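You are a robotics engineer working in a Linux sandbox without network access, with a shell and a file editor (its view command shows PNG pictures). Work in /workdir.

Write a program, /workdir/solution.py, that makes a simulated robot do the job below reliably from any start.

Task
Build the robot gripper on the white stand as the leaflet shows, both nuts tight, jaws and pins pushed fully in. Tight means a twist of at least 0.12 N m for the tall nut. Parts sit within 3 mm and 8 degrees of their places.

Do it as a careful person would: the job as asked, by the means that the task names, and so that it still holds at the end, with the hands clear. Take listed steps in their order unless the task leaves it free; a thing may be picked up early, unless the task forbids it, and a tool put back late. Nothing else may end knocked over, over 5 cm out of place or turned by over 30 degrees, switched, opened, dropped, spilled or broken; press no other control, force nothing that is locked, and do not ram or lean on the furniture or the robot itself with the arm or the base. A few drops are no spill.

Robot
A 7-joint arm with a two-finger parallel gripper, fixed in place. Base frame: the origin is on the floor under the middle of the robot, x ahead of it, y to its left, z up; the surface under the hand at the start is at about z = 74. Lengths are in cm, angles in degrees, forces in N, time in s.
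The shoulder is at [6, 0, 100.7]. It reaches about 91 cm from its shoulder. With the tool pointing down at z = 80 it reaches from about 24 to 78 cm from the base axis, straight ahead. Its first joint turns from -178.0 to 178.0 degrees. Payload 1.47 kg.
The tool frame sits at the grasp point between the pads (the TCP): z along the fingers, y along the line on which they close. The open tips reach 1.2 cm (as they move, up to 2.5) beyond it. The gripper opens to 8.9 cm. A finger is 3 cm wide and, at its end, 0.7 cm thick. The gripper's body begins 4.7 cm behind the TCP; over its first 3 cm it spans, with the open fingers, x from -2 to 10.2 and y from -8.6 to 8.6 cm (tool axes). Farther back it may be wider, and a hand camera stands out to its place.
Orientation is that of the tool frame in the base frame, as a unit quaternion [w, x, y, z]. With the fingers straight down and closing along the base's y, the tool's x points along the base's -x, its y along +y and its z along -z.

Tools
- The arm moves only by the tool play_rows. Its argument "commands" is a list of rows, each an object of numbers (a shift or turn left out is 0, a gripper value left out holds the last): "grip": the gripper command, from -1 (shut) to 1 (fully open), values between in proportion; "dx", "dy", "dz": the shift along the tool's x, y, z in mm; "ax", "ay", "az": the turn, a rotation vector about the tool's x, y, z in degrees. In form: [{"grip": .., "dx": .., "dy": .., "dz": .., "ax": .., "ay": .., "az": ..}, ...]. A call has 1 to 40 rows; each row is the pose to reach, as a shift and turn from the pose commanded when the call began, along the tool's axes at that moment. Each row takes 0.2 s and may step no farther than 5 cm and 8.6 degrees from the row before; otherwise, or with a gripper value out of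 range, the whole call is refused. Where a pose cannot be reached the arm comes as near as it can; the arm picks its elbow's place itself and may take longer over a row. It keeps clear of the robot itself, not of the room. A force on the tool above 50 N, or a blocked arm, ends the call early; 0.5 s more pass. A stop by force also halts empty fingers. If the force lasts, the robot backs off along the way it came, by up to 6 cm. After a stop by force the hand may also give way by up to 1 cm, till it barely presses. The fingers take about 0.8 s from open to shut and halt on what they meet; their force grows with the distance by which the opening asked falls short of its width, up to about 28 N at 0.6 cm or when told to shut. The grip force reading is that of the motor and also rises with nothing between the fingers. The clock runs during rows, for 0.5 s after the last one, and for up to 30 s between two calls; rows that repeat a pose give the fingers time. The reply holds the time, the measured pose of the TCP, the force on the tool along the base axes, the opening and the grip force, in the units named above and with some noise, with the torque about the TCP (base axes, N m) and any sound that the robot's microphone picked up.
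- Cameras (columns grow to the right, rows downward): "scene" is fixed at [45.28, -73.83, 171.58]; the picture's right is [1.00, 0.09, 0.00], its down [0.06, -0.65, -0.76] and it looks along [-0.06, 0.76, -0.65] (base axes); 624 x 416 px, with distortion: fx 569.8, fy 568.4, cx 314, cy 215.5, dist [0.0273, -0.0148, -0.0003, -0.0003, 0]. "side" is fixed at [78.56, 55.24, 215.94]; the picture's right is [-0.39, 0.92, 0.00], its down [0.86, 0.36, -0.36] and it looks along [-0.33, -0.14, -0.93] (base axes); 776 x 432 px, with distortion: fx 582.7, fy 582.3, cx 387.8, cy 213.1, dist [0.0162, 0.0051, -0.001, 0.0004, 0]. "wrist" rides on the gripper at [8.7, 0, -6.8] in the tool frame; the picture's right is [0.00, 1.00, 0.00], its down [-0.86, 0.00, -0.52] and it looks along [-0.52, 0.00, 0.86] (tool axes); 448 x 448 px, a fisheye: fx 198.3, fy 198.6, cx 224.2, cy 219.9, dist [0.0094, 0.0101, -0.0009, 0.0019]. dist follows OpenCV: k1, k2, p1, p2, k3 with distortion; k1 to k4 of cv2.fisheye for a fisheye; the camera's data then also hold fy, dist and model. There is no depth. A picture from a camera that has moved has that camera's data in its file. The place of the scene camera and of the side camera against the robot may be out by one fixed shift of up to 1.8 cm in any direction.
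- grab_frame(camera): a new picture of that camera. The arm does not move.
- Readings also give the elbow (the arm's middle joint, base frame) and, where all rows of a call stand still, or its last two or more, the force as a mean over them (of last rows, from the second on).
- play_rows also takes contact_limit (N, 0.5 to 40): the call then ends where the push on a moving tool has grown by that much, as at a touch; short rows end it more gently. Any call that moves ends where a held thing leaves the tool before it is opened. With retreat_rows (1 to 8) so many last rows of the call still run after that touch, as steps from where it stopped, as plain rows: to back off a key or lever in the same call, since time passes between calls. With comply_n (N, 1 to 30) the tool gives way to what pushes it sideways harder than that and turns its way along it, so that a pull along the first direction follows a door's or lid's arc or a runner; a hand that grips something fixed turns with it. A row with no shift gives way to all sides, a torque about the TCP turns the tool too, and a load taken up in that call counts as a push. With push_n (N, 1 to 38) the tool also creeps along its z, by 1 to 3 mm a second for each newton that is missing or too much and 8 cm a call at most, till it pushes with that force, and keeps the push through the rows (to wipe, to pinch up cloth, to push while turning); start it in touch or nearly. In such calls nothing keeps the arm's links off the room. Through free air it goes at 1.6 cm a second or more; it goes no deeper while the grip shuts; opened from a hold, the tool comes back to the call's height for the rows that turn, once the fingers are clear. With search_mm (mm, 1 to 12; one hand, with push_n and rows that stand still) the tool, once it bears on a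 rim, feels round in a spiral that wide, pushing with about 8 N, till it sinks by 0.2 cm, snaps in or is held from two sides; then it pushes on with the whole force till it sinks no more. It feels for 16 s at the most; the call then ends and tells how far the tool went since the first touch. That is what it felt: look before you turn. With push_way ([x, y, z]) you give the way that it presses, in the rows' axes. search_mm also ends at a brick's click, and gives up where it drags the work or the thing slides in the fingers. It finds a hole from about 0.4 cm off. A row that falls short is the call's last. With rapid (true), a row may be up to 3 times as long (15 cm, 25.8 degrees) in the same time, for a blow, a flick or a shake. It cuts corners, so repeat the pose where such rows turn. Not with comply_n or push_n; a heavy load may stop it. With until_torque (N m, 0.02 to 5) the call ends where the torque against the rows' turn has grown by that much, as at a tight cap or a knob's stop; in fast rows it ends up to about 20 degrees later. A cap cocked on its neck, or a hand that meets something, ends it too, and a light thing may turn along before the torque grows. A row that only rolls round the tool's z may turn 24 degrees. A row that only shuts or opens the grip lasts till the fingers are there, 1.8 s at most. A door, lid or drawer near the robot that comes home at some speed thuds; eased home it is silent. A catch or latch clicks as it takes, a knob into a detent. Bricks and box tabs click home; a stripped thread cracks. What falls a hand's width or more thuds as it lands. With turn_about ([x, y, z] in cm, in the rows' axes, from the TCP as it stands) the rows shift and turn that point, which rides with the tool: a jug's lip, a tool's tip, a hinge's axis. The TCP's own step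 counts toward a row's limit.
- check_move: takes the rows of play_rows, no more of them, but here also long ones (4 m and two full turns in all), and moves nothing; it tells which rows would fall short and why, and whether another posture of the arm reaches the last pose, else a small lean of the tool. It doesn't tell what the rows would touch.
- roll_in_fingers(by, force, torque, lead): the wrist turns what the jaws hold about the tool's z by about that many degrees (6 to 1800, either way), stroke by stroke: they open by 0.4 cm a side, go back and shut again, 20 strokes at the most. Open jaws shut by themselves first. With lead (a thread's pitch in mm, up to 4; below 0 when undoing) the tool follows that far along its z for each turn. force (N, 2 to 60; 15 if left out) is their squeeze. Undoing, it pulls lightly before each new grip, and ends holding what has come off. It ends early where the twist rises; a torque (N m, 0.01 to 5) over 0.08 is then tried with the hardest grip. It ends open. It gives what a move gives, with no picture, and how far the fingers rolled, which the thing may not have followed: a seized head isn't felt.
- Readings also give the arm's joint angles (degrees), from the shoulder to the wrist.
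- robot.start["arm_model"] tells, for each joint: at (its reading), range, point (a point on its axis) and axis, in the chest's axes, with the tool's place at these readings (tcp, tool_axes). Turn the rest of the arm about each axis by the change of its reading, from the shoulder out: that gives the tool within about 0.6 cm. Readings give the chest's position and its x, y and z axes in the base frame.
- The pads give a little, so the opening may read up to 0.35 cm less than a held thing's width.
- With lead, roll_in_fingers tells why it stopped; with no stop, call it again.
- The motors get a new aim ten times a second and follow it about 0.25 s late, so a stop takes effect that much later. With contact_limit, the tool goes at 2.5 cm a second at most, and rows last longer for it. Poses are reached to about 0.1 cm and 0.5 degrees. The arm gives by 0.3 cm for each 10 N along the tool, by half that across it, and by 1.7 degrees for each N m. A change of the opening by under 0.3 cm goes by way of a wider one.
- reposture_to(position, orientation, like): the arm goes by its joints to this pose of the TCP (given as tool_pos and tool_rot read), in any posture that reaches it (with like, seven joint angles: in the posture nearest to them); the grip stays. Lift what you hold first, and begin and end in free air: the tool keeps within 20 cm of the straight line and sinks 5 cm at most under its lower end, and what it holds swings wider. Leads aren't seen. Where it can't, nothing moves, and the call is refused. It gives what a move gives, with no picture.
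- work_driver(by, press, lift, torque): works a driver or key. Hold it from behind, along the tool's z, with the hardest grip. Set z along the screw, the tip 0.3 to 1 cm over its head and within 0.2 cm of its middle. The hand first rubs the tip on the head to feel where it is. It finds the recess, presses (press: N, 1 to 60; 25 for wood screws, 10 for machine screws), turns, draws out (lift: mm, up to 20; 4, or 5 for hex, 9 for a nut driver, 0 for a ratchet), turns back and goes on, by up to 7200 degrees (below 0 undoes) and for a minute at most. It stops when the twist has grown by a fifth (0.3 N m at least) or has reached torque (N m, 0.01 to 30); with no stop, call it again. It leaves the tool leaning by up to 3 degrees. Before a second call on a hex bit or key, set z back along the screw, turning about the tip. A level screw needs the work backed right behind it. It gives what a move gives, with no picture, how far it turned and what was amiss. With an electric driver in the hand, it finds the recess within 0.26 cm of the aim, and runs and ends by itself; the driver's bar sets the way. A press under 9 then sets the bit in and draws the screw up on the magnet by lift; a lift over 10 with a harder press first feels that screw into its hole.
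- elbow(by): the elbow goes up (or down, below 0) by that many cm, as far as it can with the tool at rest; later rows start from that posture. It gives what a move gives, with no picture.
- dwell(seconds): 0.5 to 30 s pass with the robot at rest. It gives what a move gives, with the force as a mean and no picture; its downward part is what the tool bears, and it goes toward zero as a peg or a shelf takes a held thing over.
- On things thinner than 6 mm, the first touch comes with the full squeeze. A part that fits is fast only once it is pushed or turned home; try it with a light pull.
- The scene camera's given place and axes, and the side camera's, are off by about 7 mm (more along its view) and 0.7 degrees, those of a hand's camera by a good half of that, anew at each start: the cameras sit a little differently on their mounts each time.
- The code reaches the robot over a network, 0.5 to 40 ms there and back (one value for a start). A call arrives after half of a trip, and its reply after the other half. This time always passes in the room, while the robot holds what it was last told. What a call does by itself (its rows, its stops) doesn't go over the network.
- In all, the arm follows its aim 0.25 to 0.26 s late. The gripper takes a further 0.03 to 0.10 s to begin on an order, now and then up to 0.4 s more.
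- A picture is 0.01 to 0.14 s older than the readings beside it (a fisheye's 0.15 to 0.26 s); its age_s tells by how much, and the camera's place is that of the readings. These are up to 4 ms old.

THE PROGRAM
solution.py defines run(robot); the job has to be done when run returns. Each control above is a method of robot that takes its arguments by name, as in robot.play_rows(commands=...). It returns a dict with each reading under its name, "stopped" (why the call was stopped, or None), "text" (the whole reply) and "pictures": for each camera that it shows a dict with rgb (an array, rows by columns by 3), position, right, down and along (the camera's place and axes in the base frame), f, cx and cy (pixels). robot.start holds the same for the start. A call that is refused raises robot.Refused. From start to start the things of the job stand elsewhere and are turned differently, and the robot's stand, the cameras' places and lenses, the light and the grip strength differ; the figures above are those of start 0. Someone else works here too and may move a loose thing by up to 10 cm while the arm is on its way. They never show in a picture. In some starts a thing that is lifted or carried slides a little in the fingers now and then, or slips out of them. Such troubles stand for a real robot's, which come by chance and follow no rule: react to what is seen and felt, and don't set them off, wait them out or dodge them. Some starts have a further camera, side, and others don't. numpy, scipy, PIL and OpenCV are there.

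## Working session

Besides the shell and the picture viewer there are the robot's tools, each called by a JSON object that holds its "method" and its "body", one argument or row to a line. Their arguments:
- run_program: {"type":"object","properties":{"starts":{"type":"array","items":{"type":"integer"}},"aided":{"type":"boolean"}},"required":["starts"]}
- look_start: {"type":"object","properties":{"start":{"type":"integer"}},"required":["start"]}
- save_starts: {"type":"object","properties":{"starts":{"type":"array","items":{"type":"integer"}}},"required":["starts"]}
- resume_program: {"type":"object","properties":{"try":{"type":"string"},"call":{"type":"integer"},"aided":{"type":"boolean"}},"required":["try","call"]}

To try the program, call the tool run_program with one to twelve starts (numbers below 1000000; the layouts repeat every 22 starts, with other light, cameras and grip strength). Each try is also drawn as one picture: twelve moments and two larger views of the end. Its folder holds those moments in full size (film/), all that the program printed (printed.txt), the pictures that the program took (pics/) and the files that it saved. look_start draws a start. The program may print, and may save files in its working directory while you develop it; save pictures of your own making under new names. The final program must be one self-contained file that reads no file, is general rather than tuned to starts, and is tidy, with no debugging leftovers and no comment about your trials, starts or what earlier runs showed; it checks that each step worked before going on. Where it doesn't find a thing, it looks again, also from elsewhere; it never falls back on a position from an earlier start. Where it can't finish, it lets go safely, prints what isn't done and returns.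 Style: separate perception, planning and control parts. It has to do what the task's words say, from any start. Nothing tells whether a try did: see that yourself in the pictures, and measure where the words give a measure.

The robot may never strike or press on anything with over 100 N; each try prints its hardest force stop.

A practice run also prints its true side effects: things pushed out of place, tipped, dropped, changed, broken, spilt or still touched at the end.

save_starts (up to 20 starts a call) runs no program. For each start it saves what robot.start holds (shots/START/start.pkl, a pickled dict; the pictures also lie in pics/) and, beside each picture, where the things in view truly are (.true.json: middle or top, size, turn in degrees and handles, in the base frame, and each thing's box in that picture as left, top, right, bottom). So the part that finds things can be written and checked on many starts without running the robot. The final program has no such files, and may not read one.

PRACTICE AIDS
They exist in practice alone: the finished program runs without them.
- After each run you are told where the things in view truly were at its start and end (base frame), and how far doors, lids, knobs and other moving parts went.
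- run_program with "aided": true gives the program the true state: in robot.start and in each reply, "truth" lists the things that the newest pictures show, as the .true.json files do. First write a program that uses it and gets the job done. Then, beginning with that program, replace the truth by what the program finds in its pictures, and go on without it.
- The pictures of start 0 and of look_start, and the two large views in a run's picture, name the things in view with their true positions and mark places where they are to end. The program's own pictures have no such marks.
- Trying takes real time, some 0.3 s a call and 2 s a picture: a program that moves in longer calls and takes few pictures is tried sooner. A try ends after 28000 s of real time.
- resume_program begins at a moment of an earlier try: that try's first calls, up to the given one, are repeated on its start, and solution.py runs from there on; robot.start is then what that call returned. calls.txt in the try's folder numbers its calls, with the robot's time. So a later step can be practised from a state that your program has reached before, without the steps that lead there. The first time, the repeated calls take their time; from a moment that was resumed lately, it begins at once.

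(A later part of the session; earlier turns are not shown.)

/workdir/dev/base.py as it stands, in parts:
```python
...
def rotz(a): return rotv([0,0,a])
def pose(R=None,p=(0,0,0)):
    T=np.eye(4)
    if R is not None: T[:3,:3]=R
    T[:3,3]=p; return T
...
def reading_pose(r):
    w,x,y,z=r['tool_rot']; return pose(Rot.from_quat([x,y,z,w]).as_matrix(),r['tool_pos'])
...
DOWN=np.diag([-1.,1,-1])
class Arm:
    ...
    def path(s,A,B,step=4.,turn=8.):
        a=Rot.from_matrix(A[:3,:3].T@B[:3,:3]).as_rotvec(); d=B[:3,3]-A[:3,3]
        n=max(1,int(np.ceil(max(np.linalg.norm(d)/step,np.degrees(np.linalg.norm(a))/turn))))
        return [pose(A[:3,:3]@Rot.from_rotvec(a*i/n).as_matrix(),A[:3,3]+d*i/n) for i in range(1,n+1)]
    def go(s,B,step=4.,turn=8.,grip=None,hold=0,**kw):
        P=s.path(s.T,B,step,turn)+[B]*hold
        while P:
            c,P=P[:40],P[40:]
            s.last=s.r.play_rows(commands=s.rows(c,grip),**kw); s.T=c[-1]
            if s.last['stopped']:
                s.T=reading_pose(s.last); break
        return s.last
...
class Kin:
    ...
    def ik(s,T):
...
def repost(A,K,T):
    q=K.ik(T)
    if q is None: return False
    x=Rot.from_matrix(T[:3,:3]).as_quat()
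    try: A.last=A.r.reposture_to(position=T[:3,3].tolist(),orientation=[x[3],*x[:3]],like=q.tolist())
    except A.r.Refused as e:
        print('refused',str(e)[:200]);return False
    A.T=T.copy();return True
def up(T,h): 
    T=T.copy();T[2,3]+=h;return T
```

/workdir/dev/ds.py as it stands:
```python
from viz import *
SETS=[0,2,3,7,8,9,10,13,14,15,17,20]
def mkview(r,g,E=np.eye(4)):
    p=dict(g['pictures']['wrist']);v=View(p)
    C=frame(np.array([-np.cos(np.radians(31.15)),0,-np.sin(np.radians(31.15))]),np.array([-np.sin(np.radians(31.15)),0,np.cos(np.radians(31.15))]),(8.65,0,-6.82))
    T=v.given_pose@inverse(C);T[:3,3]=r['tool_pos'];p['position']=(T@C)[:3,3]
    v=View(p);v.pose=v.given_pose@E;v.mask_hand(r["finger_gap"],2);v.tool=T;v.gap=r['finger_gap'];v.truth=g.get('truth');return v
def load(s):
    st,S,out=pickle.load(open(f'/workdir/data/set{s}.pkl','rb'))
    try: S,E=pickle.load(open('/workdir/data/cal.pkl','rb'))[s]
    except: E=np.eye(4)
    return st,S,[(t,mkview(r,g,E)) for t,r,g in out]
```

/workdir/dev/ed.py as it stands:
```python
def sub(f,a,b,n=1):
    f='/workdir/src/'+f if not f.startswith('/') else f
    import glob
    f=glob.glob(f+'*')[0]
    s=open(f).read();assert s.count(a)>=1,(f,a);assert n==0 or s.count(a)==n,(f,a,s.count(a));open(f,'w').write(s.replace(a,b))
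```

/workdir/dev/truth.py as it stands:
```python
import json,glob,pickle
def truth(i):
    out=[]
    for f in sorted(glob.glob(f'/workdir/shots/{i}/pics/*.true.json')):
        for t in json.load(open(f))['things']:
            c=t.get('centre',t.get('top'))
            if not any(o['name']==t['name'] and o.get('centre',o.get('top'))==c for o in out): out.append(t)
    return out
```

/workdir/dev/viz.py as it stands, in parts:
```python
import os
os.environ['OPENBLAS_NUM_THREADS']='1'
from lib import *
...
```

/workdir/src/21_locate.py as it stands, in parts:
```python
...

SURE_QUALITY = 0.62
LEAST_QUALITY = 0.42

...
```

View /workdir/pics/v.png

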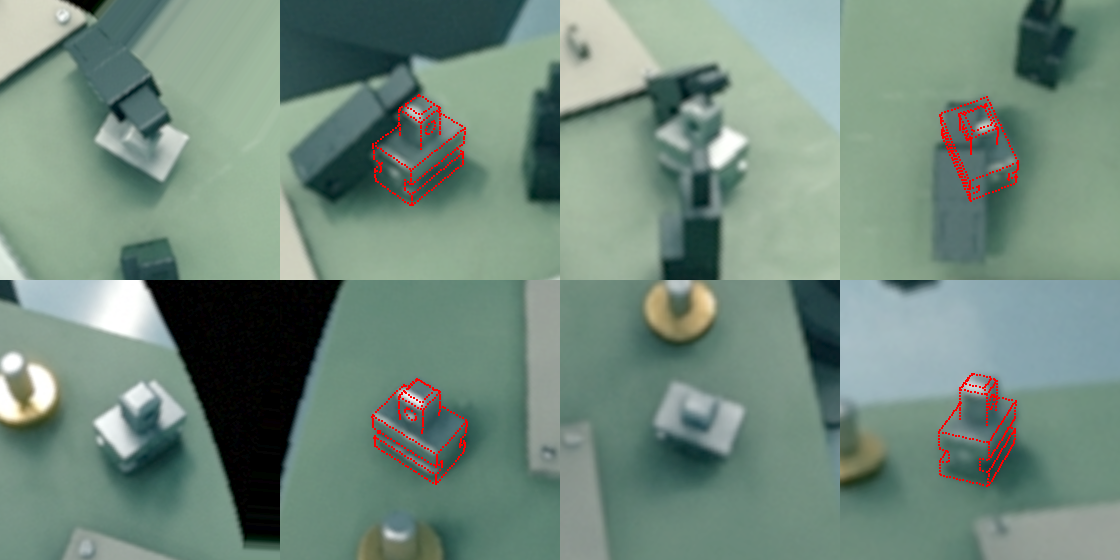

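```bash
cd /workdir; sed -i 's/^LEAST_QUALITY = 0.42/LEAST_QUALITY = 0.33/; s/^SURE_QUALITY = 0.62/SURE_QUALITY = 0.58/' src/21_locate.py; df -h . | tail -1; free -m; ls runs | tail -5; d=runs/$(ls runs | tail -1); ls $d; ls -la $d/pics | head -6; du -sh runs; head -c 1500 $d/calls.txt; python3 - <<'E'
import pickle,numpy as np,sys
sys.path.insert(0,'dev')
from truth import truth
np.set_printoptions(precision=3,suppress=True,linewidth=200)
s=pickle.load(open('shots/0/start.pkl','rb'));print(s['arm_model']);print([k for k in s])
for i in range(22):
    s=pickle.load(open(f'shots/{i}/start.pkl','rb'))
    c=np.array([t['centre'] for t in truth(i) if 'centre' in t]);sh=np.array(s['arm_model']['point'][0])+s['chest position']
    az=np.degrees(np.arctan2(c[:,1],c[:,0]));r=np.hypot(c[:,0],c[:,1])
    print(i,sh,az.min().round(),az.max().round(),r.min().round(),r.max().round(),s['tool_pos'],s['joint angles'])
E
```

```text
/dev/vda        252G  2.1G   80G   3% /
               total        used        free      shared  buff/cache   available
Mem:            3984         348        3182          13         679        3636
Swap:              0           0           0
006_start20
006_start3
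006_start7
006_start8
006_start9
calls.txt
film
film.png
printed.txt
solution.py
157M	runs
1 7.4 s reposture_to
2 8.4 s dwell
3 8.4 s grab_frame
4 15.3 s reposture_to
5 16.3 s dwell
6 16.3 s grab_frame
7 18.3 s reposture_to
8 19.3 s dwell
9 19.3 s grab_frame
10 20.8 s reposture_to
11 21.8 s dwell
12 21.8 s grab_frame
13 26.6 s reposture_to
14 27.6 s dwell
15 27.7 s grab_frame
16 28.8 s reposture_to
17 29.8 s dwell
18 29.8 s grab_frame
19 31.9 s reposture_to
20 32.9 s dwell
21 32.9 s grab_frame
22 34.0 s reposture_to
23 35.0 s dwell
24 35.0 s grab_frame
25 36.3 s reposture_to
26 37.3 s dwell
27 37.3 s grab_frame
28 39.8 s reposture_to
29 40.8 s dwell
30 40.8 s grab_frame
31 43.8 s reposture_to
32 44.8 s dwell
33 44.8 s grab_frame
34 46.6 s reposture_to
35 47.7 s dwell
36 47.7 s grab_frame
37 49.8 s reposture_to
38 50.8 s dwell
39 50.8 s grab_frame
40 57.3 s reposture_to
41 58.3 s dwell
42 58.3 s grab_frame
43 59.9 s reposture_to
44 60.9 s dwell
45 60.9 s grab_frame
46 63.1 s reposture_to
47 64.1 s dwell
48 64.1 s grab_frame
49 66.1 s reposture_to
50 67.1 s dwell
51 67.1 s grab_frame
52 67.8 s play_rows
53 70.6 s reposture_to
54 71.9 s play_rows
55 71.9 s grab_frame
56 75.0 s reposture_to
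57 76.0 s dwell
58 76.0 s grab_frame
59 79.1 s reposture_to
60 80.1 s dwell
61 80.1 s grab_frame
62 81.0 s play_rows
63 82.6 s reposture_to
64 83.9 s play_rows
65 83.9 s grab_frame
66 87.0 s reposture_to
67 88.0 s dwell
68 88.0 s grab_frame
69 91.1 s reposture_to
70 92.1 s dwell
71 92.1 s grab_frame
72 93.1 s play_rows
73 94.8 s reposture_to
74 96.9 s play_rows
75 96.9 s grab_frame
{'at': [43.45, 2.02, 1.59, 101.74, -0.06, 76.24, -134.95], 'range': [[-175.0, 175.0], [-116.0, 118.0], [-175.0, 175.0], [-3.0, 181.0], [-175.0, 175.0], [-95.0, 178.0], [-175.0, 175.0]], 'point': [[6.0, 0.0, 0.0], [6.0, 0.0, 0.0], [6.75, 0.71, 29.28], [10.46, 4.42, 29.1], [35.27, 29.27, 28.48], [35.27, 29.27, 28.48], [40.64, 34.64, 18.77]], 'axis': [[0.0, 0.0, 1.0], [-0.6877, 0.726, 0.0], [0.0256, 0.0242, 0.9994], [-0.7076, 0.7067, 0.001], [0.6862, 0.6874, -0.2379], [-0.7077, 0.7065, 0.0], [0.0, -0.0001, -1.0]], 'slides': [False, False, False, False, False, False, False], 'tcp': [40.64, 34.64, 3.8], 'tool_axes': [[-1.0, 0.0, 0.0], [0.0, 1.0, -0.0001], [0.0, -0.0001, -1.0]]}
['stopped', 'text', 'clock', 'tool_pos', 'tool_rot', 'ft_force', 'torque', 'finger_gap', 'grip_force', 'joint angles', 'elbow', 'chest position', 'chest axes', 'pictures', 'arm_model']
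0 [  5.99   0.01 100.7 ] -2.0 78.0 38.0 76.0 [40.64, 34.63, 104.49] [43.4, 2.0, 1.6, 101.7, -0.1, 76.2, -135.0]
1 [  6.     0.   100.69] -47.0 40.0 32.0 76.0 [31.9, -33.77, 108.78] [-52.6, -10.2, 0.1, 108.1, 0.0, 82.2, 127.5]
2 [  6.01   0.   100.72] -1.0 86.0 39.0 77.0 [40.22, 16.51, 103.35] [72.5, -25.7, -38.7, 124.8, -16.2, 76.4, -139.5]
3 [  5.99  -0.02 100.68] -10.0 77.0 40.0 81.0 [18.43, 30.5, 109.29] [62.7, -28.7, 3.7, 123.1, 1.8, 85.6, -114.2]
4 [  6.    -0.01 100.7 ] 1.0 74.0 44.0 83.0 [45.35, 8.18, 105.95] [88.5, -36.3, -57.5, 115.5, -30.0, 86.5, -141.3]
5 [  6.02   0.   100.7 ] -11.0 71.0 41.0 84.0 [27.44, 34.75, 102.48] [58.6, -13.5, -0.3, 121.5, -0.1, 71.9, -121.6]
6 [  6.     0.01 100.7 ] -57.0 20.0 46.0 76.0 [22.53, -29.26, 110.2] [-58.9, -27.0, -1.3, 120.5, -0.6, 86.6, 120.0]
7 [  5.97   0.   100.71] 2.0 82.0 41.0 82.0 [38.57, 25.6, 108.88] [41.6, -12.4, -3.0, 110.1, -0.7, 82.4, -141.3]
8 [  6.     0.03 100.7 ] -3.0 68.0 44.0 80.0 [43.12, 31.51, 104.34] [38.3, 1.4, 2.1, 102.7, -0.1, 75.9, -139.6]
9 [  5.99   0.   100.71] -11.0 62.0 49.0 81.0 [42.19, -3.04, 108.97] [-85.4, -48.6, 50.6, 115.8, 35.9, 98.2, 139.2]
10 [  6.    0.  100.7] -54.0 40.0 30.0 69.0 [45.93, -21.18, 106.81] [-30.2, -5.4, 2.1, 106.3, 0.2, 79.1, 151.9]
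11 [  6.01   0.   100.69] -59.0 25.0 33.0 83.0 [50.78, 7.78, 104.89] [97.9, -27.2, -72.7, 107.6, -26.2, 82.0, -148.9]
12 [  6.     0.01 100.7 ] 5.0 71.0 41.0 84.0 [38.46, -7.14, 108.21] [-79.5, -46.2, 43.2, 122.5, 29.7, 94.0, 136.0]
13 [  6.     0.02 100.67] 33.0 122.0 35.0 67.0 [4.84, 47.94, 105.81] [91.2, 0.0, 0.2, 102.0, 0.0, 78.1, -88.6]
14 [  5.99   0.   100.72] -5.0 75.0 40.0 74.0 [11.84, 49.26, 106.51] [82.9, 3.3, 0.3, 96.9, 0.0, 79.8, -96.8]
15 [  5.99  -0.01 100.7 ] -22.0 52.0 31.0 81.0 [42.86, 30.4, 110.88] [38.6, 0.5, 0.9, 93.0, 0.0, 86.5, -140.4]
16 [  6.01  -0.01 100.7 ] -37.0 43.0 41.0 82.0 [47.52, -11.8, 105.71] [-48.4, -10.8, 29.6, 112.1, 5.4, 77.4, 159.5]
17 [  6.01  -0.02 100.7 ] -3.0 77.0 40.0 84.0 [36.52, 14.12, 103.45] [66.8, -34.4, -32.5, 131.4, -18.0, 79.1, -137.4]
18 [  5.99  -0.02 100.71] -59.0 26.0 35.0 72.0 [29.38, -28.48, 108.81] [-50.0, -21.2, -0.5, 118.1, -0.2, 83.1, 129.6]
19 [  6.01   0.01 100.69] -55.0 31.0 33.0 73.0 [38.98, 3.59, 106.34] [75.0, -48.7, -44.9, 125.6, -32.1, 92.7, -140.1]
20 [  6.    -0.01 100.71] -59.0 37.0 34.0 80.0 [44.84, 7.56, 102.62] [84.1, -36.1, -57.4, 121.8, -30.1, 81.0, -142.2]
21 [  6.    -0.01 100.69] -7.0 82.0 36.0 76.0 [41.7, 10.37, 107.26] [77.5, -33.7, -45.7, 119.1, -23.4, 86.2, -141.3]ls: cannot access 'runs/006_start9/pics': No such file or directory
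```

```bash
cd /workdir
cat > solution.py <<'E'
import sys;sys.path.insert(0,'/workdir/dev')
import os;os.environ['OPENBLAS_NUM_THREADS']='1'
from base import *
import pickle
np.set_printoptions(precision=2,suppress=True,linewidth=200)
def run(robot):
    A=Arm(robot);K=Kin(robot.start);st=int(os.getcwd().split('start')[-1])
    S,E=pickle.load(open('/workdir/data/cal.pkl','rb'))[st]
    f=open('log.txt','w')
    def err(tag,T):
        R=reading_pose(A.last);print(tag,round(A.last['clock'],1),10*(R[:3,3]-T[:3,3]),Rot.from_matrix(R[:3,:3]@T[:3,:3].T).as_rotvec(degrees=True),A.last['ft_force'],A.last['stopped'] or '',file=f)
    for k,(x,yaw) in enumerate(((0,0),(20,90),(-15,-60))):
        T=S@pose(rotz(yaw)@DOWN,[x,0,16]);repost(A,K,T);err('repost',T);print(K.ik(T)-A.last['joint angles'],file=f)
        A.last=robot.dwell(seconds=.5);err('dwell',T)
        T=up(T,-2);A.go(T,step=.5,hold=1);err('down',T)
        for i in range(3):
            A.T=reading_pose(A.last);A.go(T,hold=1);err('fix',T)
        for i in range(3):
            T=up(T,-1);A.go(T,step=.4);err('down',T)
        A.go(up(T,5))
    T=S@pose(rotz(90)@DOWN,[0,0,14]);repost(A,K,T);A.go(T,grip=-.8);T=up(T,-10);A.go(T,step=2)
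    for lim,step in((3,.5),(3,.2),(1.5,.1)):
        r=A.go(up(T,-2.5),step=step,contact_limit=lim);err('touch',S);print(r['text'][:400] if lim==1.5 else r['finger_gap'],file=f)
        A.last=robot.dwell(seconds=.5);err('dwell',S)
        A.go(T,hold=1);err('back',T)
    A.go(up(T,12));f.close()
E
```

```text
(no output)
```

{"method": "run_program", "body": {
  "starts": [10],
  "aided": true
}}

```text
start 10: the program ran to its end; ended at 64 s after 42 calls; force stops 0; side effects: none; picture: runs/007_start10/film.png
truly, at the start (base frame, cm): adapter plate middle [48.4, 13.5, 75.3], turned -90.0 degrees; flat gasket middle [49.2, 20.9, 75.8], turned -90.0 degrees; gripper housing middle [37.0, 31.6, 76.6], turned 12.0 degrees; return spring middle [40.9, 7.6, 75.3], turned 5.0 degrees; gripper piston middle [56.8, 31.0, 76.5], turned 18.0 degrees; piston sensor middle [29.5, -4.2, 76.2], turned 132.0 degrees; jaw guide middle [37.6, -6.5, 75.5], turned 141.0 degrees; base jaw middle [34.8, 3.4, 76.0], turned 149.0 degrees; gripper finger middle [27.7, -38.1, 75.1], turned -135.0 degrees; locking pin middle [46.6, 5.4, 74.7], turned -60.0 degrees; finger pad middle [30.6, -24.1, 75.0], turned 63.0 degrees; base jaw middle [47.1, -50.5, 76.0], turned -52.0 degrees; gripper finger middle [50.2, -26.5, 77.9], turned 50.0 degrees; locking pin middle [60.3, -8.0, 74.7], turned -148.0 degrees; finger pad middle [40.7, -30.6, 75.8], turned 110.0 degrees; tall nut middle [45.3, -25.3, 76.1], turned -146.0 degrees
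truly, at the end (base frame, cm): adapter plate middle [48.4, 13.5, 75.3], turned -90.0 degrees; flat gasket middle [49.2, 20.9, 75.8], turned -90.0 degrees; gripper housing middle [37.0, 31.6, 76.6], turned 12.0 degrees; return spring middle [40.9, 7.6, 75.3], turned 5.0 degrees; gripper piston middle [56.8, 31.0, 76.5], turned 18.0 degrees; piston sensor middle [29.5, -4.2, 76.2], turned 132.0 degrees; jaw guide middle [37.6, -6.5, 75.5], turned 141.0 degrees; base jaw middle [34.8, 3.4, 76.0], turned 149.0 degrees; gripper finger middle [27.7, -38.1, 75.1], turned -135.0 degrees; locking pin middle [46.6, 5.4, 74.7], turned -60.0 degrees; finger pad middle [30.6, -24.1, 75.0], turned 63.0 degrees; base jaw middle [47.1, -50.5, 76.0], turned -52.0 degrees; gripper finger middle [50.2, -26.5, 77.9], turned 50.0 degrees; locking pin middle [60.3, -8.0, 74.7], turned -148.0 degrees; finger pad middle [40.7, -30.6, 75.8], turned 110.0 degrees; tall nut middle [45.3, -25.3, 76.1], turned -146.0 degrees
```

```bash
cd /workdir; cat runs/007*/log.txt; ls runs/007*
```

```text
repost 5.5 [0.31 0.14 0.22] [-0.1   0.11  0.06] [-0.2, 0.2, -0.2] 
[ 0.24 -0.15 -0.29  0.18  0.12 -0.2  -0.08]
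dwell 6.5 [ 0.21 -0.06 -0.18] [-0.1   0.11 -0.02] [0.2, -0.5, 0.4] 
down 8.1 [ 0.01 -0.36  0.62] [-0.1   0.11 -0.02] [0.1, 0.4, -0.5] 
fix 9.0 [ 0.01 -0.36 -0.38] [ 0.06 -0.37 -0.02] [0.8, -0.6, -1.0] 
fix 9.9 [ 0.01 -0.26 -0.48] [-0.1   0.11  0.14] [0.2, -0.6, 1.2] 
fix 10.8 [0.61 1.24 0.82] [-0.1   0.11  0.14] [-0.1, 0.7, -0.1] 
down 11.9 [0.01 1.44 0.22] [-0.1   0.11  0.14] [0.5, -0.5, 0.7] 
down 13.0 [ 0.41  1.04 -0.38] [-0.1   0.27 -0.02] [0.3, 0.4, 0.7] 
down 14.1 [-0.59  1.34  0.42] [-0.1   0.11 -0.02] [0.8, 0.7, 0.8] 
repost 20.5 [-0.06 -0.06 -0.11] [-0.13  0.1   0.1 ] [-0.1, 0.3, 0.3] 
[-7.3  -0.03  7.39 -0.01 -0.07 -0.04  0.2 ]
dwell 21.6 [ 0.04  0.04 -0.11] [-0.13  0.1   0.21] [0.0, 0.3, -0.1] 
down 23.1 [0.24 0.14 0.89] [-0.13  0.1   0.21] [-0.8, -1.0, 0.1] 
fix 24.0 [ 0.14  0.44 -0.11] [-0.13  0.1  -0.36] [-0.2, -0.2, 0.2] 
fix 24.9 [-0.06 -0.86 -0.21] [ 0.1  -0.48  0.21] [0.9, -0.6, 0.3] 
fix 25.8 [ 0.34  0.64 -0.01] [0.32 0.21 0.21] [-0.1, 0.7, -0.2] 
down 26.9 [-0.66 -0.06 -0.91] [0.32 0.21 0.21] [0.3, 0.7, -0.3] 
down 28.0 [-0.96  0.54 -0.61] [0.32 0.21 0.21] [-0.8, 0.4, 0.0] 
down 29.1 [-0.56  0.54 -0.31] [0.32 0.21 0.21] [0.4, -0.3, -0.6] 
repost 34.0 [-0.35 -0.36 -0.33] [-0.08  0.09 -0.22] [0.4, -0.3, 0.1] 
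[ 0.45 -0.   -0.54  0.03  0.06 -0.11 -0.25]
dwell 35.0 [-0.15 -0.36 -0.43] [-0.08  0.09 -0.36] [0.8, -0.6, 0.4] 
down 36.5 [-0.35 -0.26 -0.13] [-0.22  0.17 -0.36] [0.7, -0.1, 0.2] 
fix 37.4 [ 0.85  0.04 -0.13] [ 0.18 -0.43  0.58] [0.2, 0.1, 0.1] 
fix 38.3 [-0.35  0.54  0.07] [-0.08  0.09  0.11] [1.2, 0.1, -0.3] 
fix 39.3 [-0.05 -0.46 -0.13] [-0.08  0.09 -0.36] [-0.4, 0.8, -0.6] 
down 40.4 [-0.35 -0.86 -0.53] [-0.22  0.17 -0.36] [0.5, 0.7, 0.1] 
down 41.5 [-0.25  0.24  0.17] [-0.22  0.17 -0.36] [0.1, -0.3, -0.4] 
down 42.6 [-0.85 -0.06  0.77] [-0.08  0.09 -0.36] [0.6, 0.3, 0.0] 
touch 51.2 [-2.03  0.68 25.62] [-127.3  -126.83    0.25] [-0.4, 0.6, 0.8] stopped in row 5: the force on the tool changed by as much as was asked; the commanded pose now lies on the row's line, as far along as the tool got
0.85
dwell 52.2 [-1.73 -0.42 25.62] [-127.3  -126.83    0.25] [-0.1, -1.0, 0.5] 
back 53.1 [ 1.85 -0.37 -0.08] [-0.36 -0.02 -0.25] [-1.4, 0.5, -0.1] 
touch 55.5 [ 0.97 -0.32 25.52] [127.38 126.91  -0.51] [-0.4, -0.2, 1.4] stopped in row 10: the force on the tool changed by as much as was asked; the commanded pose now lies on the row's line, as far along as the tool got
0.85
dwell 56.5 [ 0.27 -0.82 25.32] [127.38 126.91  -0.51] [-0.3, 0.6, 0.0] 
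back 57.6 [-0.45 -0.77 -1.18] [0.21 0.21 0.32] [1.0, 0.0, -0.3] 
touch 61.3 [-0.03 -0.42 25.62] [-126.67 -127.47    0.25] [-0.2, -0.3, 0.5] stopped in row 16: the force on the tool changed by as much as was asked; the commanded pose now lies on the row's line, as far along as the tool got
clock: 61.3
tool_pos: [46.99, -2.08, 79.52]
tool_rot: [-0.003, -0.003, 1.0, 0.002]
ft_force: [-0.2, -0.3, 0.5]
torque: [0.0, -0.02, -0.05]
finger_gap: 0.85
grip_force: 0.1
joint angles: [105.1, -22.7, -109.8, 138.9, -35.0, 38.8, -157.7]
elbow: [14.19, -11.13, 126.84]
joints allow a turn about the tool's z of: [350.0, -30.0]
chest position: [-0.0, -0.0, 100.7]
chest axes: [[1.0, 0.0, 0.0], [0.0, 1.
dwell 62.3 [ 0.07 -0.42 25.62] [-126.61 -127.41    0.12] [-0.7, 0.5, 0.3] 
back 63.2 [-0.85  0.43 -0.98] [-0.25 -0.02 -0.25] [0.9, 0.6, -0.4] 
calls.txt
film
film.png
log.txt
pics
printed.txt
solution.py
```

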